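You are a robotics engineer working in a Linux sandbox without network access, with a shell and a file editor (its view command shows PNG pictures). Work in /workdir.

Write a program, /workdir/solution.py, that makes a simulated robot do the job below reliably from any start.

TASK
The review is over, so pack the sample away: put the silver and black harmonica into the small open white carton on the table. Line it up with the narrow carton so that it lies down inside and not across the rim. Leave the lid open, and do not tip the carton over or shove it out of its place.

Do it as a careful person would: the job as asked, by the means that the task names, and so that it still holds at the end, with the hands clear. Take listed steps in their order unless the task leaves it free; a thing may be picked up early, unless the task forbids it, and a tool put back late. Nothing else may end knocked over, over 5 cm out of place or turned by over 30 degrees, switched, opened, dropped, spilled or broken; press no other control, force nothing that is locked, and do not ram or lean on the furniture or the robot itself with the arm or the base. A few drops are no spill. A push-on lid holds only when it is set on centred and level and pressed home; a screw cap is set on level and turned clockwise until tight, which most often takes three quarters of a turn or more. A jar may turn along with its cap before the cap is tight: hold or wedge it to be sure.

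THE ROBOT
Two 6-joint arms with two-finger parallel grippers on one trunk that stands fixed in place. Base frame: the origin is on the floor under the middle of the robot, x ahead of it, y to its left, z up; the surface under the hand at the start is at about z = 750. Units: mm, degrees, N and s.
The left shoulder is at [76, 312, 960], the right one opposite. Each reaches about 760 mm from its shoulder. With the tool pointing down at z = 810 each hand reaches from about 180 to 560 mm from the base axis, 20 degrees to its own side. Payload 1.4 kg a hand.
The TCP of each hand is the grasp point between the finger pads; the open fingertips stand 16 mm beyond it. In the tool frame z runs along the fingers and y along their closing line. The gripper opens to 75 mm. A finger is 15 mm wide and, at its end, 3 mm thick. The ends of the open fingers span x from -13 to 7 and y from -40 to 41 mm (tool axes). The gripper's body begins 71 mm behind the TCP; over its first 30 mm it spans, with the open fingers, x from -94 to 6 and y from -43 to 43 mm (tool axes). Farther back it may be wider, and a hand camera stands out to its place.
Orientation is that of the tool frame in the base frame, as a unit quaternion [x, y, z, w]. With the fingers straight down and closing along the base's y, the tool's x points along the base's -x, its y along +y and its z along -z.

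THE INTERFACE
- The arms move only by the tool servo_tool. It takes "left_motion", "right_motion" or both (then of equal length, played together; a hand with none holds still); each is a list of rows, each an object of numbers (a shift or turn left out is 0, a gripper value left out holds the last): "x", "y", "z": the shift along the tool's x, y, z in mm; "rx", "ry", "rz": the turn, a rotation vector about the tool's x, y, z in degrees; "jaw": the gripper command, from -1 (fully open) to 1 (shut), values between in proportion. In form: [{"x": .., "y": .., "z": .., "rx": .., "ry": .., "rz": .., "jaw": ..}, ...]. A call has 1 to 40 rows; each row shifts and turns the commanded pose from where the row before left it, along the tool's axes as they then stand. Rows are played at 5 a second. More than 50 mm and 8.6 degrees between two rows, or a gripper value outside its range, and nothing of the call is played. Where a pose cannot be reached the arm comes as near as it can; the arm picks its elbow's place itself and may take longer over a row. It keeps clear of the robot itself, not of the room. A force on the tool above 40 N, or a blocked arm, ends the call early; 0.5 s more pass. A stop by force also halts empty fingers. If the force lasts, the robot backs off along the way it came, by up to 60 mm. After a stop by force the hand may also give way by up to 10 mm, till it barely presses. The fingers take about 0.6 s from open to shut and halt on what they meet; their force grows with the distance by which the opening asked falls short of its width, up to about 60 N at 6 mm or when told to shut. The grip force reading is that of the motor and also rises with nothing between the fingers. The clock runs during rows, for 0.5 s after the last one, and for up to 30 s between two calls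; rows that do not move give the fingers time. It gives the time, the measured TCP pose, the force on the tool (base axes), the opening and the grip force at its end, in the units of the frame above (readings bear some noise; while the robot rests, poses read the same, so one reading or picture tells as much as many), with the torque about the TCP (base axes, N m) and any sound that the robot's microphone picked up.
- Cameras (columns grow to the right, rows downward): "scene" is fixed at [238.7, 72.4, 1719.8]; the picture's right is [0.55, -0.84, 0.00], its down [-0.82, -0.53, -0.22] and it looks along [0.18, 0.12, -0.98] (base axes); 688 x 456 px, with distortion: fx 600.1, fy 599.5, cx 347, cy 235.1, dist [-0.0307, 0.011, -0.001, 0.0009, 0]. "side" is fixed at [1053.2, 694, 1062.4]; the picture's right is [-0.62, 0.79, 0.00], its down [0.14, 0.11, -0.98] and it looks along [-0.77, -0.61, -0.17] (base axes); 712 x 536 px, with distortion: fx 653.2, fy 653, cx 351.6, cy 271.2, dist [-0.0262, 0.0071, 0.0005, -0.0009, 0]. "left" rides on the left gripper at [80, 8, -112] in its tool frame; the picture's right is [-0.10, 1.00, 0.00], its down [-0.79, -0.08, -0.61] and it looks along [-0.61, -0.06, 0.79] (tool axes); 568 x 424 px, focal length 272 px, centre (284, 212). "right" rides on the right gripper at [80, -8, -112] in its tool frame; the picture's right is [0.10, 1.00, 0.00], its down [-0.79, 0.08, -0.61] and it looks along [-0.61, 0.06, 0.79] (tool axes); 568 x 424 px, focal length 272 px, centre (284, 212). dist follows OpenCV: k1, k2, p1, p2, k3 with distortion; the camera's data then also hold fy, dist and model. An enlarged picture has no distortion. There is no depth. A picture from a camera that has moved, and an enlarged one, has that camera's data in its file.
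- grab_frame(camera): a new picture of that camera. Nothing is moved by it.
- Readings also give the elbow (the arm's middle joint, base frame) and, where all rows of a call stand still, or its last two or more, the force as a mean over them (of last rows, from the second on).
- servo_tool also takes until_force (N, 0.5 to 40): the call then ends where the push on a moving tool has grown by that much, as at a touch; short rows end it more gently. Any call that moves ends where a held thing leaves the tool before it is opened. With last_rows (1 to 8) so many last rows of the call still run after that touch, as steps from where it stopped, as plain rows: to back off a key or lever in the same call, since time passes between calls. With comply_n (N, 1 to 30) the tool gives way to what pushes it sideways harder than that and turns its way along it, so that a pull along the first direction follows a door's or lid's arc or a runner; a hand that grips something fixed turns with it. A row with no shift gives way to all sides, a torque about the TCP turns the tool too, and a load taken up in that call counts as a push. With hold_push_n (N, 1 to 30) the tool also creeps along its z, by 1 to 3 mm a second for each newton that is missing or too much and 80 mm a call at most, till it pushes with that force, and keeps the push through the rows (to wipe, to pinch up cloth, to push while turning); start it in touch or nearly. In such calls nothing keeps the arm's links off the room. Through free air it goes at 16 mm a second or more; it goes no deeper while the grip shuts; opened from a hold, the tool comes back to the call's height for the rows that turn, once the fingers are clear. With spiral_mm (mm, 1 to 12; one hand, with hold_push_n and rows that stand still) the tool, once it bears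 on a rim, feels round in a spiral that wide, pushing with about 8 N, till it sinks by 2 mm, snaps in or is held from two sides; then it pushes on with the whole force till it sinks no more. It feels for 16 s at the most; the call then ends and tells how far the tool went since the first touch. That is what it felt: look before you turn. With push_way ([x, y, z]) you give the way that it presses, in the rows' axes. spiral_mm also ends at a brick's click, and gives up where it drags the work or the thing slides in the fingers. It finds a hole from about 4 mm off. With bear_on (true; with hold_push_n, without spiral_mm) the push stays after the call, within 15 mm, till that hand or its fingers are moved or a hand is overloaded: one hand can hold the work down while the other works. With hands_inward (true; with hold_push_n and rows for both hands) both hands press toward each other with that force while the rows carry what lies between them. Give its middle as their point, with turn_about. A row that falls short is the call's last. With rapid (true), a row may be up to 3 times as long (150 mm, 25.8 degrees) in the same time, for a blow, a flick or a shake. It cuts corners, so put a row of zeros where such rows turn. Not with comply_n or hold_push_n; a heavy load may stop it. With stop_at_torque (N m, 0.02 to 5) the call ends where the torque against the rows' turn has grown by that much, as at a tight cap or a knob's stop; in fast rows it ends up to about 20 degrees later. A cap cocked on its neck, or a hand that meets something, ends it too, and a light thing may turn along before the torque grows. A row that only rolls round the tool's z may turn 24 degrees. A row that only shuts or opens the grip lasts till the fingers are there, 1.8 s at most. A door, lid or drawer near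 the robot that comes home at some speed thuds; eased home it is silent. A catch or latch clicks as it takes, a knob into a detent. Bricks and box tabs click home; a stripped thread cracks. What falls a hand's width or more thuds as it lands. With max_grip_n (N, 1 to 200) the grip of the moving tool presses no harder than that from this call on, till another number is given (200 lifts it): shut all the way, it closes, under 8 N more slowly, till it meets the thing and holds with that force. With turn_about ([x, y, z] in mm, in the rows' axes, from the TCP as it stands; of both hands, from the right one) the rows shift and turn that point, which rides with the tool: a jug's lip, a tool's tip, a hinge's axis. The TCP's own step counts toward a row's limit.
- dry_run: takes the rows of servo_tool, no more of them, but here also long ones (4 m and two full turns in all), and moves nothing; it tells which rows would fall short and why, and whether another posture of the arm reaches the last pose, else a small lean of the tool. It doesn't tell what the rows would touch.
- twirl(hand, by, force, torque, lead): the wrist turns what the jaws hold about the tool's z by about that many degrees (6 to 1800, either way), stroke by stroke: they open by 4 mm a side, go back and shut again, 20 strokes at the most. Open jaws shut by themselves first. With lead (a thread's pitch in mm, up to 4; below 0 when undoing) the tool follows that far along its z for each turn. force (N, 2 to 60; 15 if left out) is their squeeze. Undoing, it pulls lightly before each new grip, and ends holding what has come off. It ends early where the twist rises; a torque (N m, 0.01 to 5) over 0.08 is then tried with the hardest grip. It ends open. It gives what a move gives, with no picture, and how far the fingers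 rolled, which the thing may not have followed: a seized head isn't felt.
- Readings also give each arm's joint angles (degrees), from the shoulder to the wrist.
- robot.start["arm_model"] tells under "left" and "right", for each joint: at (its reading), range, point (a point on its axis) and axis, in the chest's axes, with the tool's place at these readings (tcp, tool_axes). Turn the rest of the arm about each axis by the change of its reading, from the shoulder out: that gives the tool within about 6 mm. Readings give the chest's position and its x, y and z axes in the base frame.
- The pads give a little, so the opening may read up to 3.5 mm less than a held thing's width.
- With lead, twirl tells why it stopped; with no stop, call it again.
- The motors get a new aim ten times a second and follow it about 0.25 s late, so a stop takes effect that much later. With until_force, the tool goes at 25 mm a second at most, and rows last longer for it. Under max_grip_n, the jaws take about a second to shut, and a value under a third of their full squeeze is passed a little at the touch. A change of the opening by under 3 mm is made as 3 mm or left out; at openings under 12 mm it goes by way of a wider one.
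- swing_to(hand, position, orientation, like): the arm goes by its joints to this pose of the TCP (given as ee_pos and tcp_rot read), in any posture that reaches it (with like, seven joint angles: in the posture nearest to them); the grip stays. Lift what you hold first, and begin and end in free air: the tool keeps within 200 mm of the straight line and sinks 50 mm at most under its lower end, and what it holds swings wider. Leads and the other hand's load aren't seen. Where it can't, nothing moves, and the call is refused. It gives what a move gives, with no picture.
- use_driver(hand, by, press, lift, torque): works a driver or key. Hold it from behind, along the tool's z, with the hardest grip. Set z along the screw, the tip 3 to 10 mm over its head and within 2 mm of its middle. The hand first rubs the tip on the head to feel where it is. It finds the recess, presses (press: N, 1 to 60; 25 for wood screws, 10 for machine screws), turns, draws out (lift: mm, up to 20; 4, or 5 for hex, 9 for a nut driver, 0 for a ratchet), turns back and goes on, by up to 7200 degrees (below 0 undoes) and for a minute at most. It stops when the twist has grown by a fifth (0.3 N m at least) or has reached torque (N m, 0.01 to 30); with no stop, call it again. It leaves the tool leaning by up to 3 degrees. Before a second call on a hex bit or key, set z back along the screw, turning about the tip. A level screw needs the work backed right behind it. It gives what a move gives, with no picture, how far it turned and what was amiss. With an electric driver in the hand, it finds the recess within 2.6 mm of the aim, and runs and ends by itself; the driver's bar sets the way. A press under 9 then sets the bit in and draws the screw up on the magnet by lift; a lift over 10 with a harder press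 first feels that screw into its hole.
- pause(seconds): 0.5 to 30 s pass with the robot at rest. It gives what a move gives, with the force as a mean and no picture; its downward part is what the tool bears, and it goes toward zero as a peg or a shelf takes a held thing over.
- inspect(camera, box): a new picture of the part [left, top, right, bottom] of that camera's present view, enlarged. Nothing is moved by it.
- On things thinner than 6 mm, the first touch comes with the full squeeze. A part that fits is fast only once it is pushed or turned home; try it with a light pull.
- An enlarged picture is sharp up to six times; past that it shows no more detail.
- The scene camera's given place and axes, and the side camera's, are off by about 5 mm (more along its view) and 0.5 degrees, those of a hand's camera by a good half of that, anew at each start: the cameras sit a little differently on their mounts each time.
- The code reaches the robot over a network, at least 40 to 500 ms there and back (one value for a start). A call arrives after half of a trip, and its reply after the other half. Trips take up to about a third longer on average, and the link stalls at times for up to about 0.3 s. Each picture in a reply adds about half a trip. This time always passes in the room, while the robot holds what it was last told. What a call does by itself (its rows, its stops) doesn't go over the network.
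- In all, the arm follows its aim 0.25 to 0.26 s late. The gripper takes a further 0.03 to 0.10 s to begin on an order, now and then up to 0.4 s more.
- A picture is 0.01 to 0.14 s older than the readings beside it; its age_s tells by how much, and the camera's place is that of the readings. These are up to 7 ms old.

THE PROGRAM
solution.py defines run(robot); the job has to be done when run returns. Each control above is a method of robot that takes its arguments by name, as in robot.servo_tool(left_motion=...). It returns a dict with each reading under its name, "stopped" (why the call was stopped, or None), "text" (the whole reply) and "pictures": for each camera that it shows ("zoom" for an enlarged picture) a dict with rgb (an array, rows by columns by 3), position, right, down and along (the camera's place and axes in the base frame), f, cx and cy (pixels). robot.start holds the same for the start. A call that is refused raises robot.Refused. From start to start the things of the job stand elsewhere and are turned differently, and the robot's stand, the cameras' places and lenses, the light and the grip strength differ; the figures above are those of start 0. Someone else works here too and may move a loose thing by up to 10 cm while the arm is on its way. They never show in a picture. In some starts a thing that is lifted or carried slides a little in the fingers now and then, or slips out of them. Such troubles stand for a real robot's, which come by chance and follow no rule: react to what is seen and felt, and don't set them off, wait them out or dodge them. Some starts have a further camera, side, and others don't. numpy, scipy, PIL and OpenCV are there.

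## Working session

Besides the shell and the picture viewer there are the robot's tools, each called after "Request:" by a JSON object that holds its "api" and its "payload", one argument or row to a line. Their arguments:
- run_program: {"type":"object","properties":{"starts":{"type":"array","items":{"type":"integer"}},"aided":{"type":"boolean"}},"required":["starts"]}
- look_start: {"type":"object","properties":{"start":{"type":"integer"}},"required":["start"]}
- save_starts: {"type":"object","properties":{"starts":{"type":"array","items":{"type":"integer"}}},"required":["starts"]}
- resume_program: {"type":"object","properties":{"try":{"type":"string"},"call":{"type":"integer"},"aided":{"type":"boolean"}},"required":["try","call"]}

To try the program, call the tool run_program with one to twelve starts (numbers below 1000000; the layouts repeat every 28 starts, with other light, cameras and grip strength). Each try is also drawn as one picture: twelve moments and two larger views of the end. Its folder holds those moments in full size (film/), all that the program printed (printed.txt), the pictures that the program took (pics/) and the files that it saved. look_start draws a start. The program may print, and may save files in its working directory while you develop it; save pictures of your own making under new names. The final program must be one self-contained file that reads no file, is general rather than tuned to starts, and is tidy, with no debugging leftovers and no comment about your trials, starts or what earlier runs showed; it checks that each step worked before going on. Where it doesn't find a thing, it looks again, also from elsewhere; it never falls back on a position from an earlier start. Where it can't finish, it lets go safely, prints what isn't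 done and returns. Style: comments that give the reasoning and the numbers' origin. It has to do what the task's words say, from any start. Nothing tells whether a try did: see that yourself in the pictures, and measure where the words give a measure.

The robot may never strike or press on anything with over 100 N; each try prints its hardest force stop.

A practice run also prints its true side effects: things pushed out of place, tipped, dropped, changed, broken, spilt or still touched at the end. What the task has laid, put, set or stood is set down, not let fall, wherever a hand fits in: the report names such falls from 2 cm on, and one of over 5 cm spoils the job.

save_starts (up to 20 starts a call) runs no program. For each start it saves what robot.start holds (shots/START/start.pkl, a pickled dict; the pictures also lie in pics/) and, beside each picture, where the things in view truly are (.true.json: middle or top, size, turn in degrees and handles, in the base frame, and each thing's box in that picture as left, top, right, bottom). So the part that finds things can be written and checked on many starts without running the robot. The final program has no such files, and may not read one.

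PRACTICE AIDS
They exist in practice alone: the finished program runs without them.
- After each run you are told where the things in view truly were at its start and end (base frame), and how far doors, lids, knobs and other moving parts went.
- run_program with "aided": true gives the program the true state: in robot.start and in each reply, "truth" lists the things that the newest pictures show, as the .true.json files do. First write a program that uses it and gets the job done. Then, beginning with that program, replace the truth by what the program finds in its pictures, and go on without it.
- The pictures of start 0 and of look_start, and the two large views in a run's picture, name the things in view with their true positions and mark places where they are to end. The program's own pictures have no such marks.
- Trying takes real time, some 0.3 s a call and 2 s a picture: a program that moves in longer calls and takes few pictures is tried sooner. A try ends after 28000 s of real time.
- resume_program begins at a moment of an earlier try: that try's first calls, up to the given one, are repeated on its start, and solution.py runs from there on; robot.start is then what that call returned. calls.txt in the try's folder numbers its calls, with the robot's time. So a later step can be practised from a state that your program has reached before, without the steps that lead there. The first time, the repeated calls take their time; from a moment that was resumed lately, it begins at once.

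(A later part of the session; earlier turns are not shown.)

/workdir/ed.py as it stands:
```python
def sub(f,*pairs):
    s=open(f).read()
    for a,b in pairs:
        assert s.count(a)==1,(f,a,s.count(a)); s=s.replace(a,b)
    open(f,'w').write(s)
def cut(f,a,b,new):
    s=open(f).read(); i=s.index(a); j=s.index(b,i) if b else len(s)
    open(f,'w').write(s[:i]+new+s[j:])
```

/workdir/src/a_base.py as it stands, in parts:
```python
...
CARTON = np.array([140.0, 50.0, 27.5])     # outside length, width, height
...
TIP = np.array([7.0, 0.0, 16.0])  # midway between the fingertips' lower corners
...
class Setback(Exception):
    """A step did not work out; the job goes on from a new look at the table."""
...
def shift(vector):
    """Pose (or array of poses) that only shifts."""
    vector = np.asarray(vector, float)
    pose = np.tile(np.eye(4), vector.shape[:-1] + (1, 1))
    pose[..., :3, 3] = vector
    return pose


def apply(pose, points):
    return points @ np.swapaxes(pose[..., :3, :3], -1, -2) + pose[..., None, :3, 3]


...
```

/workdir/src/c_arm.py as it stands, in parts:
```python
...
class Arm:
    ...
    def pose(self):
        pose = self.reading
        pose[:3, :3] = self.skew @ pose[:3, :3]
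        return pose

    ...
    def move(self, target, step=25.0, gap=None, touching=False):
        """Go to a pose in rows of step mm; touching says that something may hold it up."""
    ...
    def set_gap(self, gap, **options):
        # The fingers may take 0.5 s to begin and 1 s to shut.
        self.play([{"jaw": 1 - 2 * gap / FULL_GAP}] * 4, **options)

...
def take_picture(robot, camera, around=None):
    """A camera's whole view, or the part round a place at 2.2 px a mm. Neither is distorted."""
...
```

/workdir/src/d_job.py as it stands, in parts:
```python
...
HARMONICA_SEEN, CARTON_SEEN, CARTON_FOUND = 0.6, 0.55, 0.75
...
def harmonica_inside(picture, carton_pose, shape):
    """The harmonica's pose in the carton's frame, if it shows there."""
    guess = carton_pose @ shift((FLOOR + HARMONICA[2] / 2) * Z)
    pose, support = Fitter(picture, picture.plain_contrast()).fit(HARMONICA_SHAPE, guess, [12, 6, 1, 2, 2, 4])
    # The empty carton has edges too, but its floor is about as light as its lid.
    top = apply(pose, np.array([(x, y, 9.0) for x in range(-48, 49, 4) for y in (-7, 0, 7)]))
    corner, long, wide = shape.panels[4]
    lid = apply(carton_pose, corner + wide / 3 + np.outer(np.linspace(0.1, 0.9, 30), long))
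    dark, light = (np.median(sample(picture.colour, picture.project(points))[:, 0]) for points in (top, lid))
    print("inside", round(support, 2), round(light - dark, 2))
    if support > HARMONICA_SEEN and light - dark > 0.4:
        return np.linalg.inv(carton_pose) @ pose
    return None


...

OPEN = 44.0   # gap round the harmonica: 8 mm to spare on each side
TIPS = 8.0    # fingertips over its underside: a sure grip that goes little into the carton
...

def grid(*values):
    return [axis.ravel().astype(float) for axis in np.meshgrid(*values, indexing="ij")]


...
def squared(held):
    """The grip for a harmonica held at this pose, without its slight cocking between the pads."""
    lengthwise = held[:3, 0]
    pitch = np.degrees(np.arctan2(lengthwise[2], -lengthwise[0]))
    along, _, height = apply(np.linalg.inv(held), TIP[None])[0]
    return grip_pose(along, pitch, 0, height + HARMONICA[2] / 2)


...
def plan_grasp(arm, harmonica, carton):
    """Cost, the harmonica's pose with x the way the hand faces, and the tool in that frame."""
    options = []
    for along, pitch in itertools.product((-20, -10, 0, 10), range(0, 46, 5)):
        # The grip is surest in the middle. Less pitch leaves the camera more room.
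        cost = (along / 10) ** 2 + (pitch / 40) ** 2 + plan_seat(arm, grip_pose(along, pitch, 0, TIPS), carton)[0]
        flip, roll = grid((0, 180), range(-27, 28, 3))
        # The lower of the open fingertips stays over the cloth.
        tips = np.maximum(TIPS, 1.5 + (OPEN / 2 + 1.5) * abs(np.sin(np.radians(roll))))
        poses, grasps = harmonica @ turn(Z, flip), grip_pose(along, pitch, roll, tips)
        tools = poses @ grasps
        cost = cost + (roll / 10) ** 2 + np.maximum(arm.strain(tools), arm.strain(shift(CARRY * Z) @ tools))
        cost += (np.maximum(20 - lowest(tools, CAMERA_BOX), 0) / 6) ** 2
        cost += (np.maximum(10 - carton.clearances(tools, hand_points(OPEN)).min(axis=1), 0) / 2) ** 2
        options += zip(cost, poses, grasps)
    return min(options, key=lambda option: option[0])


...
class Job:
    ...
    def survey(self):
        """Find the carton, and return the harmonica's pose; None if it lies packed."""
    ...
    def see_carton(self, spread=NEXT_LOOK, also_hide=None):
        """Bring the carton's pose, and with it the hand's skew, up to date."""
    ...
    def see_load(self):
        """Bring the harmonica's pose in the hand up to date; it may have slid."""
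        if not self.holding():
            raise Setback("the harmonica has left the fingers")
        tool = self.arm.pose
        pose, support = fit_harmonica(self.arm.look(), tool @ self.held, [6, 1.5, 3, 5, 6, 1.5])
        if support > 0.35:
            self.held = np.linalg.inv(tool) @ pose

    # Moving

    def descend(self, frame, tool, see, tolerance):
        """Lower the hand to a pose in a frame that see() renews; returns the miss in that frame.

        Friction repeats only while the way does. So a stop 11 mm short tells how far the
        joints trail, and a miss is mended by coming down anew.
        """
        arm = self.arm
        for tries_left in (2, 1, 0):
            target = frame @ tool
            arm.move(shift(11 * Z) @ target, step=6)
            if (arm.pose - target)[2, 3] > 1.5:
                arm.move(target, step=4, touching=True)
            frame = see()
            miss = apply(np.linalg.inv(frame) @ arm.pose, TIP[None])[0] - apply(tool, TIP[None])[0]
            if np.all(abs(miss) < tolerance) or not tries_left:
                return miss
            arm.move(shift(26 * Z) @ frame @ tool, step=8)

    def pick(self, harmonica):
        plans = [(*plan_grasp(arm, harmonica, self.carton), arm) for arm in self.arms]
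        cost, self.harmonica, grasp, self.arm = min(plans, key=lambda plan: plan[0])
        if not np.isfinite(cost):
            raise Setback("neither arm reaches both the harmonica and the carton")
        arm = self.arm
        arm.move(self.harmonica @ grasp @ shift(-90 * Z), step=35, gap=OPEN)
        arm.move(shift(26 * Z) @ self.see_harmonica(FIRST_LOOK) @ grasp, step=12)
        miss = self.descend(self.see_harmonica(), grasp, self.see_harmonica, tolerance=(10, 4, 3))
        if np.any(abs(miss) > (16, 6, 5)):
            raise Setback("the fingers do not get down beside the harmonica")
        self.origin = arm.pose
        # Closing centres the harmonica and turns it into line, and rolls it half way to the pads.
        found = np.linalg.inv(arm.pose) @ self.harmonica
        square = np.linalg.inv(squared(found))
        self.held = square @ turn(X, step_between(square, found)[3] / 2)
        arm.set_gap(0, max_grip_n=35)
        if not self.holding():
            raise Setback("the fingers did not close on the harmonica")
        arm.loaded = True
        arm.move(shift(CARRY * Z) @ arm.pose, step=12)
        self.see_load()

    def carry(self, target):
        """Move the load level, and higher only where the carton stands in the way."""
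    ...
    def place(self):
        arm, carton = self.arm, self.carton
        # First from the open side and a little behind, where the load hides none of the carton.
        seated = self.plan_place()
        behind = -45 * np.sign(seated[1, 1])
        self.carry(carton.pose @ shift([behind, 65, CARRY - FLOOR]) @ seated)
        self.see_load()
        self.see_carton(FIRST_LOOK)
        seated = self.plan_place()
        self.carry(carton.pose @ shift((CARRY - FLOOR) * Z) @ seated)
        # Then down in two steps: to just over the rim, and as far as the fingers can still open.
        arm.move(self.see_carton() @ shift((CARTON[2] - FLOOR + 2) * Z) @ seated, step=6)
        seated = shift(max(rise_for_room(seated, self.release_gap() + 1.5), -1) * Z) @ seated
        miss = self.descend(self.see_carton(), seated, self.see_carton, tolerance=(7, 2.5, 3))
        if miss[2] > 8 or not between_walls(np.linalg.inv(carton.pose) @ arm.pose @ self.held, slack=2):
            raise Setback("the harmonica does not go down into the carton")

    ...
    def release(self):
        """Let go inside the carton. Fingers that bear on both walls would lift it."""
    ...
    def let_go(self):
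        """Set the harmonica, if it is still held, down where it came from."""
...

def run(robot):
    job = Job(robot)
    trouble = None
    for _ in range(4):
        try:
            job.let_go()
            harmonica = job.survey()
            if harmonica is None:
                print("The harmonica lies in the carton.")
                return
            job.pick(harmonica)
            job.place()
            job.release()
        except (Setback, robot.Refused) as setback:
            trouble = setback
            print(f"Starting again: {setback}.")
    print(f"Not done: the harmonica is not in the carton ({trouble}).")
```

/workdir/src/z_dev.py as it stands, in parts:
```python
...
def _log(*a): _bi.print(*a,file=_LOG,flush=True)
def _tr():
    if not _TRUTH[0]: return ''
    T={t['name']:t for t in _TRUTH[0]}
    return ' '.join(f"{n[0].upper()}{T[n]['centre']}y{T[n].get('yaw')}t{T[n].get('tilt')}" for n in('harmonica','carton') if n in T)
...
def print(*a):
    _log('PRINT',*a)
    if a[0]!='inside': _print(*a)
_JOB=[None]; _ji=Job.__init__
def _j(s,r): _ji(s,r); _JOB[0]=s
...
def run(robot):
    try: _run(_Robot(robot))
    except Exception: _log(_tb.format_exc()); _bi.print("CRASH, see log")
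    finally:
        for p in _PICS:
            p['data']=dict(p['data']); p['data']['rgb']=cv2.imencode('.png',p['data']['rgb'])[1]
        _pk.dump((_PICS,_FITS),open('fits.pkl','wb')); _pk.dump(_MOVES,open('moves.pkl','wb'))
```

Request:
{"api": "run_program", "payload": {
  "starts": [2,4,5,12,13,16],
  "aided": true
}}

```text
start 2: the program ran to its end; ended at 51 s after 36 calls; force stops 0; side effects: none; picture: runs/011_start2/film.png
truly, at the start (base frame, mm): harmonica middle [600.0, 130.0, 761.0], turned -90.0 degrees; carton middle [550.0, -53.0, 765.0], turned -26.0 degrees; small carton lid middle [530.0, -93.0, 797.0], turned to 140.0 degrees (shut 0.0, open 150.0); scale power button middle [494.0, -304.0, 768.0], slid to -0.0 (shut 0.0, open 2.0); tare button middle [494.0, -396.0, 768.0], slid to -0.0 (shut 0.0, open 2.0); digital scale middle [550.0, -350.0, 760.0], turned -90.0 degrees; pocket clip middle [673.0, -98.0, 752.0], turned -94.0 degrees; zip bag middle [680.0, -103.0, 754.0], its own corners [[665.0, -69.0, 752.0], [657.0, -131.0, 754.0], [697.0, -135.0, 755.0], [703.0, -73.0, 755.0]], 100% lying open; clip screw middle [689.0, -84.0, 752.0], turned -62.0 degrees; clip screw middle [690.0, -92.0, 752.0], turned 13.0 degrees; table cloth middle [721.0, 100.0, 750.0], its own corners [[449.0, 394.0, 751.0], [439.0, -214.0, 751.0], [992.0, -207.0, 751.0], [995.0, 407.0, 751.0]], 100% lying open
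truly, at the end (base frame, mm): harmonica middle [553.0, -54.0, 763.0], turned -26.0 degrees; carton middle [550.0, -54.0, 765.0], turned -26.0 degrees; scale power button middle [494.0, -304.0, 768.0], slid to -0.0 (shut 0.0, open 2.0); tare button middle [494.0, -396.0, 768.0], slid to -0.0 (shut 0.0, open 2.0); calliper slider middle [483.0, -494.0, 757.0], slid to 12.0 (shut 0.0, open 145.0); digital scale middle [550.0, -350.0, 760.0], turned -90.0 degrees; video light middle [171.0, 779.0, 879.0], turned -90.0 degrees; digital calliper middle [474.0, -551.0, 754.0], turned -90.0 degrees; small carton lid middle [530.0, -94.0, 797.0], turned to 140.1 degrees (shut 0.0, open 150.0)
truly, parts that move: small carton lid turns from 0 (shut) to 150 (open) degrees: 140 at the start, 140 to 140.1 on the way, 140.1 at the end; scale power button slides from 0 (shut) to 2 (open) mm: -0 at the start, -0 to -0 on the way, -0 at the end; tare button slides from 0 (shut) to 2 (open) mm: -0 at the start, -0 to -0 on the way, -0 at the end; calliper slider slides from 0 (shut) to 145 (open) mm: 12 at the start, 12 to 12 on the way, 12 at the end; turntable button slides from 0 (shut) to 2 (open) mm: -0 at the start, -0 to -0 on the way, -0 at the end
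The harmonica lies in the carton.

start 4: the program ran to its end; ended at 104 s after 67 calls; force stops 0; side effects: none; picture: runs/011_start4/film.png
truly, at the start (base frame, mm): harmonica middle [650.0, 130.0, 761.0], turned -90.0 degrees; carton middle [600.0, -53.0, 765.0], turned -26.0 degrees; small carton lid middle [580.0, -93.0, 797.0], turned to 140.0 degrees (shut 0.0, open 150.0); scale power button middle [544.0, -304.0, 768.0], slid to -0.0 (shut 0.0, open 2.0); tare button middle [544.0, -396.0, 768.0], slid to -0.0 (shut 0.0, open 2.0); digital scale middle [600.0, -350.0, 760.0], turned -90.0 degrees
truly, at the end (base frame, mm): harmonica middle [606.0, -62.0, 763.0], turned -27.0 degrees; carton middle [606.0, -62.0, 765.0], turned -27.0 degrees; scale power button middle [544.0, -304.0, 768.0], slid to -0.0 (shut 0.0, open 2.0); tare button middle [544.0, -396.0, 768.0], slid to -0.0 (shut 0.0, open 2.0); video light middle [221.0, 779.0, 879.0], turned -90.0 degrees; calliper slider middle [533.0, -494.0, 757.0], slid to 12.0 (shut 0.0, open 145.0); digital scale middle [600.0, -350.0, 760.0], turned -90.0 degrees; digital calliper middle [524.0, -551.0, 754.0], turned -90.0 degrees; small carton lid middle [586.0, -102.0, 797.0], turned to 140.6 degrees (shut 0.0, open 150.0)
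truly, parts that move: small carton lid turns from 0 (shut) to 150 (open) degrees: 140 at the start, 140 to 140.6 on the way, 140.6 at the end; scale power button slides from 0 (shut) to 2 (open) mm: -0 at the start, -0 to -0 on the way, -0 at the end; tare button slides from 0 (shut) to 2 (open) mm: -0 at the start, -0 to -0 on the way, -0 at the end; calliper slider slides from 0 (shut) to 145 (open) mm: 12 at the start, 12 to 12 on the way, 12 at the end; turntable button slides from 0 (shut) to 2 (open) mm: -0 at the start, -0 to -0 on the way, -0 at the end
Starting again: the harmonica does not go down into the carton.
Starting again: the left arm was stopped: stopped in row 17 (left hand): the held thing left the tool; the commanded pose is now the measured one.
The harmonica lies in the carton.

start 5: the program ran to its end; ended at 172 s after 103 calls; force stops 0; side effects: none; picture: runs/011_start5/film.png
truly, at the start (base frame, mm): harmonica middle [600.0, 80.0, 761.0], turned -90.0 degrees; carton middle [550.0, -103.0, 765.0], turned -26.0 degrees; small carton lid middle [530.0, -143.0, 797.0], turned to 140.0 degrees (shut 0.0, open 150.0); scale power button middle [494.0, -354.0, 768.0], slid to -0.0 (shut 0.0, open 2.0); tare button middle [494.0, -446.0, 768.0], slid to -0.0 (shut 0.0, open 2.0); digital scale middle [550.0, -400.0, 760.0], turned -90.0 degrees
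truly, at the end (base frame, mm): harmonica middle [547.0, -100.0, 763.0], turned -26.0 degrees; carton middle [550.0, -102.0, 765.0], turned -27.0 degrees; scale power button middle [494.0, -354.0, 768.0], slid to -0.0 (shut 0.0, open 2.0); tare button middle [494.0, -446.0, 768.0], slid to -0.0 (shut 0.0, open 2.0); small carton lid middle [530.0, -142.0, 797.0], turned to 140.1 degrees (shut 0.0, open 150.0); digital scale middle [550.0, -400.0, 760.0], turned -90.0 degrees; calliper slider middle [483.0, -544.0, 757.0], slid to 12.0 (shut 0.0, open 145.0); digital calliper middle [474.0, -601.0, 754.0], turned -90.0 degrees
truly, parts that move: small carton lid turns from 0 (shut) to 150 (open) degrees: 140 at the start, 140 to 140.1 on the way, 140.1 at the end; scale power button slides from 0 (shut) to 2 (open) mm: -0 at the start, -0 to -0 on the way, -0 at the end; tare button slides from 0 (shut) to 2 (open) mm: -0 at the start, -0 to -0 on the way, -0 at the end; calliper slider slides from 0 (shut) to 145 (open) mm: 12 at the start, 12 to 12 on the way, 12 at the end; turntable button slides from 0 (shut) to 2 (open) mm: -0 at the start, -0 to -0 on the way, -0 at the end; torch button slides from 0 (shut) to 2 (open) mm: -0 at the start, -0 to -0 on the way, -0 at the end; turntable platter turns from 0 (shut) to 360 (open) degrees: -0 at the start, -0 to -0 on the way, -0 at the end
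Starting again: neither arm reaches both the harmonica and the carton.
Starting again: the harmonica is no longer where it was seen.
Starting again: neither arm reaches both the harmonica and the carton.
Not done: the harmonica is not in the carton (neither arm reaches both the harmonica and the carton).

start 12: the program ran to its end; ended at 47 s after 30 calls; force stops 0; side effects: none; picture: runs/011_start12/film.png
truly, at the start (base frame, mm): harmonica middle [600.0, 180.0, 761.0], turned -90.0 degrees; carton middle [550.0, -3.0, 765.0], turned -26.0 degrees; small carton lid middle [530.0, -43.0, 797.0], turned to 140.0 degrees (shut 0.0, open 150.0); scale power button middle [494.0, -254.0, 768.0], slid to -0.0 (shut 0.0, open 2.0); tare button middle [494.0, -346.0, 768.0], slid to -0.0 (shut 0.0, open 2.0); digital scale middle [550.0, -300.0, 760.0], turned -90.0 degrees; table cloth middle [721.0, 150.0, 750.0], its own corners [[449.0, 444.0, 751.0], [439.0, -164.0, 751.0], [992.0, -157.0, 751.0], [995.0, 457.0, 751.0]], 100% lying open
truly, at the end (base frame, mm): harmonica middle [543.0, 0.0, 767.0], turned -31.0 degrees; carton middle [551.0, -1.0, 765.0], turned -27.0 degrees; tare button middle [494.0, -346.0, 768.0], slid to -0.0 (shut 0.0, open 2.0); scale power button middle [494.0, -254.0, 768.0], slid to -0.0 (shut 0.0, open 2.0); calliper slider middle [483.0, -444.0, 757.0], slid to 12.0 (shut 0.0, open 145.0); digital calliper middle [474.0, -501.0, 754.0], turned -90.0 degrees; digital scale middle [550.0, -300.0, 760.0], turned -90.0 degrees; video light middle [171.0, 829.0, 879.0], turned -90.0 degrees; small carton lid middle [530.0, -41.0, 797.0], turned to 140.4 degrees (shut 0.0, open 150.0)
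truly, parts that move: small carton lid turns from 0 (shut) to 150 (open) degrees: 140 at the start, 140 to 140.4 on the way, 140.4 at the end; scale power button slides from 0 (shut) to 2 (open) mm: -0 at the start, -0 to -0 on the way, -0 at the end; tare button slides from 0 (shut) to 2 (open) mm: -0 at the start, -0 to -0 on the way, -0 at the end; calliper slider slides from 0 (shut) to 145 (open) mm: 12 at the start, 12 to 12 on the way, 12 at the end; turntable button slides from 0 (shut) to 2 (open) mm: -0 at the start, -0 to -0 on the way, -0 at the end
Starting again: the left arm was stopped: stopped in row 6 (left hand): the held thing left the tool; the commanded pose is now the measured one.
The harmonica lies in the carton.

start 13: the program ran to its end; ended at 47 s after 32 calls; force stops 0; side effects: none; picture: runs/011_start13/film.png
truly, at the start (base frame, mm): harmonica middle [600.0, 30.0, 761.0], turned -90.0 degrees; carton middle [550.0, -153.0, 765.0], turned -26.0 degrees; small carton lid middle [530.0, -193.0, 797.0], turned to 140.0 degrees (shut 0.0, open 150.0); scale power button middle [494.0, -404.0, 768.0], slid to -0.0 (shut 0.0, open 2.0); tare button middle [494.0, -496.0, 768.0], slid to -0.0 (shut 0.0, open 2.0); digital scale middle [550.0, -450.0, 760.0], turned -90.0 degrees; pocket clip middle [673.0, -198.0, 752.0], turned -94.0 degrees; zip bag middle [680.0, -203.0, 754.0], its own corners [[665.0, -169.0, 752.0], [657.0, -231.0, 754.0], [697.0, -235.0, 755.0], [703.0, -173.0, 755.0]], 100% lying open; clip screw middle [689.0, -184.0, 752.0], turned -62.0 degrees; clip screw middle [690.0, -192.0, 752.0], turned 13.0 degrees
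truly, at the end (base frame, mm): harmonica middle [552.0, -151.0, 763.0], turned 154.0 degrees; carton middle [551.0, -152.0, 765.0], turned -26.0 degrees; scale power button middle [494.0, -404.0, 768.0], slid to -0.0 (shut 0.0, open 2.0); small carton lid middle [531.0, -192.0, 797.0], turned to 140.1 degrees (shut 0.0, open 150.0); tare button middle [494.0, -496.0, 768.0], slid to -0.0 (shut 0.0, open 2.0); digital scale middle [550.0, -450.0, 760.0], turned -90.0 degrees; calliper slider middle [483.0, -594.0, 757.0], slid to 12.0 (shut 0.0, open 145.0)
truly, parts that move: small carton lid turns from 0 (shut) to 150 (open) degrees: 140 at the start, 140 to 140.1 on the way, 140.1 at the end; scale power button slides from 0 (shut) to 2 (open) mm: -0 at the start, -0 to -0 on the way, -0 at the end; tare button slides from 0 (shut) to 2 (open) mm: -0 at the start, -0 to -0 on the way, -0 at the end; calliper slider slides from 0 (shut) to 145 (open) mm: 12 at the start, 12 to 12 on the way, 12 at the end; turntable button slides from 0 (shut) to 2 (open) mm: -0 at the start, -0 to -0 on the way, -0 at the end
The harmonica lies in the carton.

start 16: the program ran to its end; ended at 84 s after 48 calls; force stops 0; side effects: none; picture: runs/011_start16/film.png
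truly, at the start (base frame, mm): harmonica middle [650.0, 180.0, 761.0], turned -90.0 degrees; carton middle [600.0, -3.0, 765.0], turned -26.0 degrees; small carton lid middle [580.0, -43.0, 797.0], turned to 140.0 degrees (shut 0.0, open 150.0); scale power button middle [544.0, -254.0, 768.0], slid to -0.0 (shut 0.0, open 2.0)
truly, at the end (base frame, mm): harmonica middle [607.0, -7.0, 763.0], turned -26.0 degrees; carton middle [601.0, -5.0, 765.0], turned -25.0 degrees; tare button middle [544.0, -346.0, 768.0], slid to -0.0 (shut 0.0, open 2.0); scale power button middle [544.0, -254.0, 768.0], slid to -0.0 (shut 0.0, open 2.0); calliper slider middle [533.0, -444.0, 757.0], slid to 12.0 (shut 0.0, open 145.0); digital calliper middle [524.0, -501.0, 754.0], turned -90.0 degrees; digital scale middle [600.0, -300.0, 760.0], turned -90.0 degrees; video light middle [221.0, 829.0, 879.0], turned -90.0 degrees
truly, parts that move: small carton lid turns from 0 (shut) to 150 (open) degrees: 140 at the start, 140 to 140.2 on the way, 140.2 at the end; scale power button slides from 0 (shut) to 2 (open) mm: -0 at the start, -0 to -0 on the way, -0 at the end; tare button slides from 0 (shut) to 2 (open) mm: -0 at the start, -0 to -0 on the way, -0 at the end; calliper slider slides from 0 (shut) to 145 (open) mm: 12 at the start, 12 to 12 on the way, 12 at the end; turntable button slides from 0 (shut) to 2 (open) mm: -0 at the start, -0 to -0 on the way, -0 at the end
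Starting again: the left arm was stopped: stopped in row 15 (left hand): the held thing left the tool; the commanded pose is now the measured one.
The harmonica lies in the carton.
```

```bash
cd /workdir; python3 summ.py 011; grep -A12 Traceback runs/011_*/log.txt | tail -8
```

```text
2 LID140:.98 in(0.52 0.41) F.94 L2.2(p35 r9) R12.1(p45 r-27) h.98 h.98 h.99 miss[2.4 0.1 2.3] g0.0>27.6 l.79 l.66 c.93 c.96 c.95 c.89 c.96 miss[0.7 1.2 0.2] g31.2>31.6 REL room 32.6 [1.1 0.7 14.5] c.91 LID140:.99 in(0.99 0.65) => The harmonica lies in th
4 LID140:.96 in(0.55 0.01) F.77 L7.5(p45 r18) h.82 h.97 h.74 miss[3. -1. 0.9] g0.0>29.4 l.66 l.53 c.90 c.93 c.87 c.88 c.90 c.88 miss[5.2 -1.2 9.1] !!SETBACK the harmonica does not go down into the carton!! !!STOP stopped in row 17 (left hand): the held thing left the tool; the !! !!SETBACK the left arm was stopped: stopped in row 17 (left hand): the h!! LID140:.96 in(0.56 0.02) F.88 L4.5(p45 r9) h.85 h.97 h.88 miss[-0.4 -1.4 -0.1] g0.0>27.5 l.66 l.57 c.88 c.82 c.84 c.84 miss[2. -0.1 0.8] g31.1>30.4 REL room 35.3 [6.1 -1.2 24. ] c.89 LID140:.93 in(0.98 0.45) => The harmonica lies in th
5 LID140:.95 in(0.58 0.01) F.68 L4.2(p45 r9) R8.1(p40 r-24) h.86 h.97 h.82 miss[0. 1.7 2.8] g0.0>27.9 l.70 l.66 c.93 c.90 c.87 c.88 miss[-0.9 -0.3 -1.8] g31.5>29.8 REL room 32.9 [-3.2 -0.7 17. ] g0.0>27.3 g31.1>31.3 REL room 35.6 [-1.6 -0.6 21.8] c.85 LID140:.94 in(0.98 0.35) F.18 F.33 F.13 F.14 F.17 F.19 F.22 F.28 F.33 F.11 F.26 F.11 F.49 F.01 F.18 F.40 F.31 F.10 F.28 F.02 F.71 !!SETBACK neither arm reaches both the harmonica and the carton!! LID140:.94 in(0.98 0.37) F.17 F.33 F.14 F.16 F.17 F.23 F.20 F.11 F.35 F.10 F.28 F.14 F.49 F.00 F.13 F.17 F.28 F.10 F.66 R6.4(p30 r-18) h.18 !!SETBACK the harmonica is no longer where it was seen!! LID140:.94 in(0.98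 0.36) F.18 F.34 F.11 F.16 F.17 F.19 F.21 F.27 F.33 F.24 F.17 F.15 F.48 F.11 F.00 F.17 F.28 F.08 F.48 F.28 F.48 F.71 !!SETBACK neither arm reaches both the harmonica and the carton!! => Not done: the harmonica 
12 LID140:.99 in(0.5 0.38) F.69 L2.1(p30 r12) h.96 h.98 h.86 h.91 h.89 miss[0.9 -0.9 -0.9] g0.0>29.6 l.78 l.64 c.94 !!STOP stopped in row 6 (left hand): the held thing left the tool; the c!! !!SETBACK the left arm was stopped: stopped in row 6 (left hand): the he!! LID140:.96 in(0.86 0.83) => The harmonica lies in th
13 LID140:.95 in(0.51 0.42) F.97 L5.6(p45 r9) R5.5(p40 r-18) h.84 h.96 h.92 miss[1.9 1.1 0.9] g0.0>29.4 l.68 l.75 c.89 c.99 c.96 c.88 miss[-0.1 0.4 1.6] g32.3>32.5 REL room 34.5 [0.2 0.7 17.7] c.90 LID140:.96 in(0.98 0.65) => The harmonica lies in th
16 LID140:.94 in(0.53 -0.09) F.95 L7.7(p35 r21) h.87 h.98 h.88 miss[0.4 0.5 -2.9] g0.0>28.6 l.76 !!STOP stopped in row 15 (left hand): the held thing left the tool; the !! !!SETBACK the left arm was stopped: stopped in row 15 (left hand): the h!! LID140:.94 in(0.49 -0.07) F.68 L3.0(p35 r0) h.96 h.94 h.93 miss[0.5 1.1 -1.3] g0.0>27.8 l.70 l.62 c.96 c.95 c.94 c.95 miss[2.8 -0.3 0.5] g31.2>31.0 REL room 31.2 [3. -0.5 14.1] c.93 LID140:.95 in(0.95 0.7) => The harmonica lies in th
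```

```bash
cd /workdir; cat > lg.sh <<'E'
#!/bin/bash
# lg.sh run from_pattern n
awk -v pat="$2" -v n="$3" '$0~pat&&!p{p=1} p&&n-->0{print}' /workdir/runs/$1/log.txt | grep -v -E "^left_|^right_|find_carton|^$" | sed -E 's/ rot \[[^]]*\]//; s/ short 0//; s/ F \[[^]]*\]//; s/ skew.*//; s/\.0([],yt ])/\1/g; s/ +/ /g; s/\[ /[/g; s/ (left|right) to / /; s/see_//' | cut -c1-170
E
chmod +x lg.sh; ./lg.sh 011_start4 DESCEND 42; echo; ./lg.sh 011_start12 "set_gap" 13; echo; ./lg.sh 011_start16 DESCEND 8; grep -h find_harm runs/011_start16/log.txt runs/011_start4/log.txt| sed 's/.*H\[/H[/'
```

```text
DESCEND miss [3. -1. 0.9]
[13] set_gap 0 -> 29.4 f 29.0
[14] t24 pick [647.1 136.7 821.6] miss [-0.8 -0.1 2.4] gap 27.2
[15] fit9 load H sup 0.66 at [651.5 125. 809.5] yaw -89.2 d [-1.8 0.1 0.1 3.8 0.3 -0.3] H[652, 128, 805]y-90t20 C[600, -53, 765]y-26t0
seat [-5. 0. 15.2] tips [-5.3 0. -0.7] pitch 43 cock [0. 0.1 -0. -5. 0. -0.3]
[16] t28 carry [572.1 26.3 822.5] miss [-1.8 0.7 -1.8] gap 27.2
[17] fit10 load H sup 0.53 at [577.9 23.2 803.7] yaw -26.7 d [-1.5 -0.1 -0.7 3.5 -2.1 -0.1] H[576, 27, 800]y-27t6 C[600, -53, 765]y-26t0
[18] fit11 carton 140 sup 0.90 at [602.6 -59.7 755.7] yaw -24.7 d [5.2 1.5 4.7 -2.6 -0.7 1.7] H[576, 27, 801]y-27t6 C[600, -53, 765]y-26t0
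seat [-5. 0. 12.5] tips [-3.7 0. 0.1] pitch 41 cock [-0. -0.1 0. -1.6 0. -0.3]
[19] t32 carry [590.4 -50.8 821.3] miss [-1.7 0.9 -5.2] gap 26.9
[20] fit12 carton 140 sup 0.93 at [600.3 -60.8 753.4] yaw -25.8 d [-0.9 -4.9 1.3 0.9 0.6 -1.1] H[592, -48, 787]y-27t2 C[600, -59, 765]y-28t0
[21] t34 place [588. -55.8 810.4] miss [-0.6 0.5 1. ] gap 26.9
[22] fit13 carton 140 sup 0.87 at [600.9 -63.2 752.7] yaw -25.9 d [0.8 -1.2 -1. -0.3 0.1 -1.2] H[591, -53, 783]y-28t2 C[600, -59, 765]y-28t0
[23] t36 descend [588.6 -56.7 793.2] miss [-2.1 -0.8 -0.8] gap 26.9
[24] t38 descend [588.6 -56.7 782.2] miss [2.1 -3.6 9.2] gap 26.9
[25] fit14 carton 140 sup 0.88 at [601.3 -60.3 752.6] yaw -23.8 d [-1. 2. -0.2 0.2 1. 0.8] H[594, -61, 763]y-30t1 C[601, -60, 765]y-28t0
[26] t40 descend [589.1 -55. 808.2] miss [-2.8 0.3 -4.4] gap 26.9
[27] t41 descend [589.1 -55. 793.2] miss [0.1 -0.8 1.3] gap 26.9
[28] t43 descend [589.1 -55. 782.2] miss [4.6 -3.1 9.3] gap 26.9
[29] fit15 carton 140 sup 0.90 at [604.2 -60.7 752.8] yaw -24.2 d [2.1 1.1 0.1 0.1 -0.1 0.4] H[596, -59, 763]y-29t1 C[602, -60, 765]y-28t0
[30] t45 descend [591.4 -55. 808.3] miss [0.9 -0.2 4.1] gap 26.9
[31] t47 descend [591.4 -55. 793.3] miss [0.8 -0.7 -0.5] gap 26.9
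[32] t48 descend [591.4 -55. 782.3] miss [4.1 -3.8 9. ] gap 26.9
[33] fit16 carton 140 sup 0.88 at [604.5 -61.6 752.9] yaw -24.4 d [0.7 -0.6 0.1 0.1 0. 0.3] H[598, -59, 763]y-28t1 C[603, -61, 765]y-27t0
DESCEND miss [5.2 -1.2 9.1]
SETBACK the harmonica does not go down into the carton
PRINT Starting again: the harmonica does not go down into the carton.
[34] t51 let_go [595.5 -58.8 819. ] miss [-0.6 0. -1. ] gap 26.9
 STOP stopped in row 17 (left hand): the held thing left the tool; the commanded pose is now the measured one clock: 55.9
SETBACK the left arm was stopped: stopped in row 17 (left hand): the held thing left the tool; the commanded pose is now the measured one
[35] t56 carry [643.5 138.4 819. ] miss [3.4 0.7 3. ] gap 0.0
PRINT Starting again: the left arm was stopped: stopped in row 17 (left hand): the held thing left the tool; the commanded pose is now the measured one.
[36] t58 park [646.9 139.1 881. ] short 1 miss [1.5 -0.5 -1.5] gap 0.0
[37] t62 park [259.9 320.9 1000. ] miss [1. -1.8 0.9] gap 74.9

[20] set_gap 0 -> 29.6 f 33.1
[21] t32 pick [599.9 172.7 811. ] miss [-2.1 0.5 -1.1] gap 28.0
[22] fit11 load H sup 0.78 at [600.8 171.8 796.1] yaw -94.7 d [0. 0.2 -0.1 0.5 -0.3 0.1] H[595, 180, 800]y-90t8 C[550, -3, 765]y-26t0
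seat [0. 0. 12.5] tips [0.9 0. -3.2] pitch 31 cock [-0. 0.1 0. -5.7 -0. 0.1]
[23] t37 carry [551.2 71.8 817.6] miss [-3.2 0.1 -5.1] gap 27.6
[24] fit12 load H sup 0.64 at [544.5 74.5 800.3] yaw -27.5 d [-5.6 0.5 2. 2.8 4.7 -0.3] H[543, 70, 804]y-23t6 C[550, -3, 765]y-26t0
[25] fit13 carton 140 sup 0.94 at [550. 2.6 739.6] yaw -30 d [-16.3 2.7 -11.4 2.9 2.1 -3.3] H[543, 70, 804]y-23t6 C[550, -3, 765]y-26t0
seat [-0. 0. 15.2] tips [6.9 0. -4.6] pitch 36 cock [0. 0.9 -0. -2.8 0. -0.5]
 STOP stopped in row 6 (left hand): the held thing left the tool; the commanded pose is now the measured one clock: 40.5

DESCEND miss [0.4 0.5 -2.9]
[13] set_gap 0 -> 28.6 f 27.6
[14] t26 pick [655.2 170.8 820.6] miss [0.3 -0.9 -4.1] gap 27.8
[15] fit9 load H sup 0.76 at [660.6 167.1 803.8] yaw -94.2 d [-0.8 0.3 -0.1 3.2 -0.3 -0.3] H[655, 176, 799]y-90t14 C[600, -3, 765]y-26t0
seat [0. 0. 15.2] tips [1.3 0. -3.3] pitch 37 cock [0. 0.3 -0. -6.2 0. -0.2]
 STOP stopped in row 15 (left hand): the held thing left the tool; the commanded pose is now the measured one clock: 31.2
H[650.0, 180.0, 761.0]y-90.0t0 C[600.0, -3.0, 765.0]y-26.0t0
H[609.0, 96.0, 761.0]y-40.0t0 C[600.0, -3.0, 765.0]y-26.0t0
H[650.0, 130.0, 761.0]y-90.0t0 C[600.0, -53.0, 765.0]y-26.0t0
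H[651.0, 117.0, 761.0]y-73.0t0 C[604.0, -60.0, 765.0]y-27.0t0
```

```bash
cd /workdir; python3 - <<'E'
from ed import *
cut('src/d_job.py',"OPEN = 44.0","\n\ndef grid(",'''OPEN = 41.0   # gap round the harmonica: 6.5 mm to spare on each side
TIPS = 5.5    # fingertips over its underside: deep enough to bear a slide of 10 mm
CARRY = 40.0  # height of its underside on the way, kept low in case it slips
CROSS = 47.0  # and over the wall: 20 mm to spare for a slide and the arm's sag
''')
sub('src/d_job.py',("np.maximum(TIPS, 1.5 + (OPEN","np.maximum(TIPS, 0.5 + (OPEN"),
("if support > HARMONICA_SEEN and light - dark > 0.4:","if support > 0.75 and light - dark > 0.15:"),
("max_grip_n=35","max_grip_n=40"),
("behind = -45 * np.sign(seated[1, 1])","behind = -15 * np.sign(seated[1, 1])"),
("shift([behind, 65, CARRY - FLOOR])","shift([behind, 70, CROSS - FLOOR])"),
("self.carry(carton.pose @ shift((CARRY - FLOOR) * Z) @ seated)","self.carry(carton.pose @ shift((CROSS - FLOOR) * Z) @ seated)"),
("tolerance=(10, 4, 3))","limits=((-10, -3, -4), (10, 3, 2.5)))"),
("if np.any(abs(miss) > (16, 6, 5)):","if np.any(abs(miss) > (16, 5, 6)):"),
("def descend(self, frame, tool, see, tolerance):","def descend(self, frame, tool, see, limits):"),
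("            if np.all(abs(miss) < tolerance) or not tries_left:","            if np.all((miss > limits[0]) & (miss < limits[1])) or not tries_left:"),
("                arm.move(target, step=4, touching=True)\n","                arm.move(target, step=4, touching=True)\n            if (arm.pose - target)[2, 3] > 3.5:\n                arm.move(shift(-3.5 * Z) @ target, step=4, touching=True)\n"),
("""        miss = self.descend(self.see_carton(), seated, self.see_carton, tolerance=(7, 2.5, 3))
        if miss[2] > 8 or not""","""        # A harmonica that has slid down meets the floor early; on the rim it holds the tips above that.
        early = CARTON[2] - 2 - apply(seated, TIP[None])[0, 2]
        miss = self.descend(self.see_carton(), seated, self.see_carton, limits=((-8, -3.5, -3), (8, 3.5, early)))
        if miss[2] > early or not"""),
("""            self.held = np.linalg.inv(tool) @ pose
""","""            self.held = np.linalg.inv(tool) @ pose
        if apply(squared(self.held), TIP[None])[0, 2] > 4.5:
            raise Setback("the harmonica has slid to the fingertips")
"""))
cut('src/d_job.py',"def run(robot):",None,'''def run(robot):
    job = Job(robot)
    trouble = None
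    for attempts_left in range(6, -1, -1):
        try:
            job.let_go()
            harmonica = job.survey()
            if harmonica is None:
                print("The harmonica lies in the carton.")
                return
            if attempts_left:
                job.pick(harmonica)
                job.place()
                job.release()
        except (Setback, robot.Refused) as setback:
            trouble = setback
            print(f"Starting again: {setback}.")
    print(f"Not done: the harmonica is not in the carton ({trouble}).")
''')
s=open('src/z_dev.py').read()
s=s.replace("_JOB=[None]; _ji","""_ca=Job.carry; _DROPPED=[]
class _End(Exception): pass
def _c(s,target):
    t=np.linalg.inv(s.carton.pose)@target
    if _DROP and not _DROPPED and abs(t[1,3])<15 and _sys._getframe(1).f_code.co_name=='place':
        import os; n=int(os.getcwd().split('start')[-1]) if 'start' in os.getcwd() else int(abs(s.robot.start['left_joint angles'][0]*10))
        y=_DROP[(n//28)%len(_DROP)]; _DROPPED.append(y)
        s.arm.move(s.carton.pose@shift([0,y,0])@t); s.arm.set_gap(45); s.arm.loaded=False; s.held=None
        take_picture(s.robot,'side'); _log('DROP',y,_tr()); _bi.print('DROP',y,_tr())
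        raise Setback('dropped on purpose')
    _ca(s,target)
Job.carry=_c
_pi0=Job.pick
def _pk2(s,*a):
    if _DROPPED and _STOP: raise _End()
    _pi0(s,*a)
Job.pick=_pk2
_vw=Job.views
def _v(s):
    for k,v in enumerate(_vw(s)):
        yield v
        if _DROPPED and _STOP: raise _End()
Job.views=_v
_JOB=[None]; _ji""").replace("    except Exception: _log(_tb","    except _End: pass\n    except Exception: _log(_tb")
open('src/z_dev.py','w').write(s)
E
cat > build.sh <<'E'
#!/bin/bash
cd /workdir; cat src/a_base.py src/b_vision.py src/c_arm.py src/d_job.py > solution.py
[ "$1" = dev ] && cat src/z_dev.py >> solution.py && echo "_PROBE=0; _DROP=[]; _STOP=0; $2" >> solution.py
python3 -m py_compile solution.py && wc -l solution.py
E
./build.sh dev "_DROP=[15,20,25,30,35];_STOP=1"
```

```text
1159 solution.py
```

Request:
{"api": "run_program", "payload": {
  "starts": [7],
  "aided": true
}}

```text
start 7: the program ran to its end; ended at 46 s after 29 calls; force stops 0; side effects: none; picture: runs/012_start7/film.png
truly, at the start (base frame, mm): harmonica middle [600.0, 130.0, 761.0], turned -90.0 degrees; carton middle [550.0, -53.0, 765.0], turned -26.0 degrees; small carton lid middle [530.0, -93.0, 797.0], turned to 140.0 degrees (shut 0.0, open 150.0); scale power button middle [494.0, -304.0, 768.0], slid to -0.0 (shut 0.0, open 2.0); tare button middle [494.0, -396.0, 768.0], slid to -0.0 (shut 0.0, open 2.0); digital scale middle [550.0, -350.0, 760.0], turned -90.0 degrees
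truly, at the end (base frame, mm): harmonica middle [547.0, -48.0, 767.0], turned -18.0 degrees; carton middle [549.0, -51.0, 765.0], turned -22.0 degrees; scale power button middle [494.0, -304.0, 768.0], slid to -0.0 (shut 0.0, open 2.0); tare button middle [494.0, -396.0, 768.0], slid to -0.0 (shut 0.0, open 2.0); calliper slider middle [483.0, -494.0, 757.0], slid to 12.0 (shut 0.0, open 145.0); digital scale middle [550.0, -350.0, 760.0], turned -90.0 degrees; video light middle [171.0, 779.0, 879.0], turned -90.0 degrees; digital calliper middle [474.0, -551.0, 754.0], turned -90.0 degrees; small carton lid middle [533.0, -93.0, 797.0], turned to 141.3 degrees (shut 0.0, open 150.0)
truly, parts that move: small carton lid turns from 0 (shut) to 150 (open) degrees: 140 at the start, 140 to 141.3 on the way, 141.3 at the end; scale power button slides from 0 (shut) to 2 (open) mm: -0 at the start, -0 to -0 on the way, -0 at the end; tare button slides from 0 (shut) to 2 (open) mm: -0 at the start, -0 to -0 on the way, -0 at the end; calliper slider slides from 0 (shut) to 145 (open) mm: 12 at the start, 12 to 12 on the way, 12 at the end; turntable button slides from 0 (shut) to 2 (open) mm: -0 at the start, -0 to -0 on the way, -0 at the end
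DROP 15 H[547.0, -48.0, 767.0]y-18.0t90 C[549.0, -51.0, 765.0]y-22.0t0
Starting again: dropped on purpose.
```

```bash
cd /workdir; python3 summ.py 012; grep -A12 Traceback runs/012_*/log.txt | tail -8
```

```text
7 LID140:.95 in(0.48 0.01) F.96 L3.5(p35 r9) R12.8(p45 r-27) h.97 h.99 h.98 miss[1.3 1.2 -0.3] g0.0>28.8 l.75 l.72 c.94 g45.0>44.6 !!SETBACK dropped on purpose!! LID140:.95 in(0.8 0.71) F.30 F.34 F.22 F.11
```

```bash
cd /workdir; ls; wc -l src/*.py; cat build.sh; cat src/a_base.py
```

```text
__pycache__
build.sh
ed.py
err.py
explore.py
explore2.py
kin.py
lg.sh
mont.py
pics
plotq.py
runs
shape.py
shape2.py
shots
show.py
showm.py
solution.py
src
start0
summ.py
t_col.py
t_hand.py
t_plan.py
t_scene.py
t_shape.py
t_tips.py
tab.py
tips.py
vis.py
   88 src/a_base.py
  307 src/b_vision.py
  252 src/c_arm.py
  397 src/d_job.py
  114 src/z_dev.py
 1158 total
#!/bin/bash
cd /workdir; cat src/a_base.py src/b_vision.py src/c_arm.py src/d_job.py > solution.py
[ "$1" = dev ] && cat src/z_dev.py >> solution.py && echo "_PROBE=0; _DROP=[]; _STOP=0; $2" >> solution.py
python3 -m py_compile solution.py && wc -l solution.py
"""Pack the harmonica into the open carton.

The scene camera finds both things roughly. A planner then picks the arm and the
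lean of the hand that reach both. Near each thing, its outline is fitted to the
hand camera's picture, which gives its pose relative to the fingers whatever the
error of the arm's readings. The harmonica is carried low, lowered between the
walls, and let go with a small opening. A last look from above decides whether
the job is done; if it is not, the job begins anew from what is seen.

Poses are 4 x 4 matrices in the base frame as the arm reads it; mm and degrees.
"""
import itertools

import cv2
import numpy as np
from scipy.spatial import ConvexHull
from scipy.spatial.transform import Rotation

X, Y, Z = np.eye(3)

TABLE_Z = 751.0  # the stated 750 plus the cloth; the hand camera refines it

# The things, as measured in enlarged pictures.
HARMONICA = np.array([102.0, 27.5, 21.0])  # length, width, height
CARTON = np.array([140.0, 50.0, 27.5])     # outside length, width, height
WALL = FLOOR = 2.0
LID, FLAP = 50.0, 13.4

# The hand, in the tool frame. The fingers are wedges that end in a blunt point.
FULL_GAP = 75.0
TIP = np.array([7.0, 0.0, 16.0])  # midway between the fingertips' lower corners
TIP_THICKNESS, TAPER = 3.0, 0.19  # mm, and mm more for each mm up the finger


class Setback(Exception):
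    """A step did not work out; the job goes on from a new look at the table."""


# ---------------------------------------------------------------- geometry

def turn(axis, degrees):
    """Pose (or array of poses) that turns about an axis through the origin."""
    degrees = np.asarray(degrees, float)
    vectors = np.radians(degrees).reshape(-1, 1) * axis
    pose = np.tile(np.eye(4), degrees.shape + (1, 1))
    pose[..., :3, :3] = Rotation.from_rotvec(vectors).as_matrix().reshape(degrees.shape + (3, 3))
    return pose


def shift(vector):
    """Pose (or array of poses) that only shifts."""
    vector = np.asarray(vector, float)
    pose = np.tile(np.eye(4), vector.shape[:-1] + (1, 1))
    pose[..., :3, 3] = vector
    return pose


def apply(pose, points):
    return points @ np.swapaxes(pose[..., :3, :3], -1, -2) + pose[..., None, :3, 3]


def nudged(pose, steps):
    """The pose after steps of (shift, rotation vector) along its own axes."""
    steps = np.asarray(steps, float)
    change = shift(steps[..., :3])
    change[..., :3, :3] = Rotation.from_rotvec(steps[..., 3:], degrees=True).as_matrix()
    return pose @ change


def step_between(start, end):
    """The inverse of nudged: the step that leads from one pose to the other."""
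    change = np.linalg.inv(start) @ end
    return np.r_[change[:3, 3], Rotation.from_matrix(change[:3, :3]).as_rotvec(degrees=True)]


def on_table(x, y, yaw, height=0.0):
    return shift([x, y, TABLE_Z + height]) @ turn(Z, yaw)


def yaw_of(pose):
    return np.degrees(np.arctan2(pose[1, 0], pose[0, 0]))


def mirrored(*corners):
    """The corners with all their mirror images in the three axis planes."""
    signs = np.array(list(itertools.product((-1, 1), repeat=3)))
    return np.concatenate([signs * corner for corner in corners]).astype(float)
```

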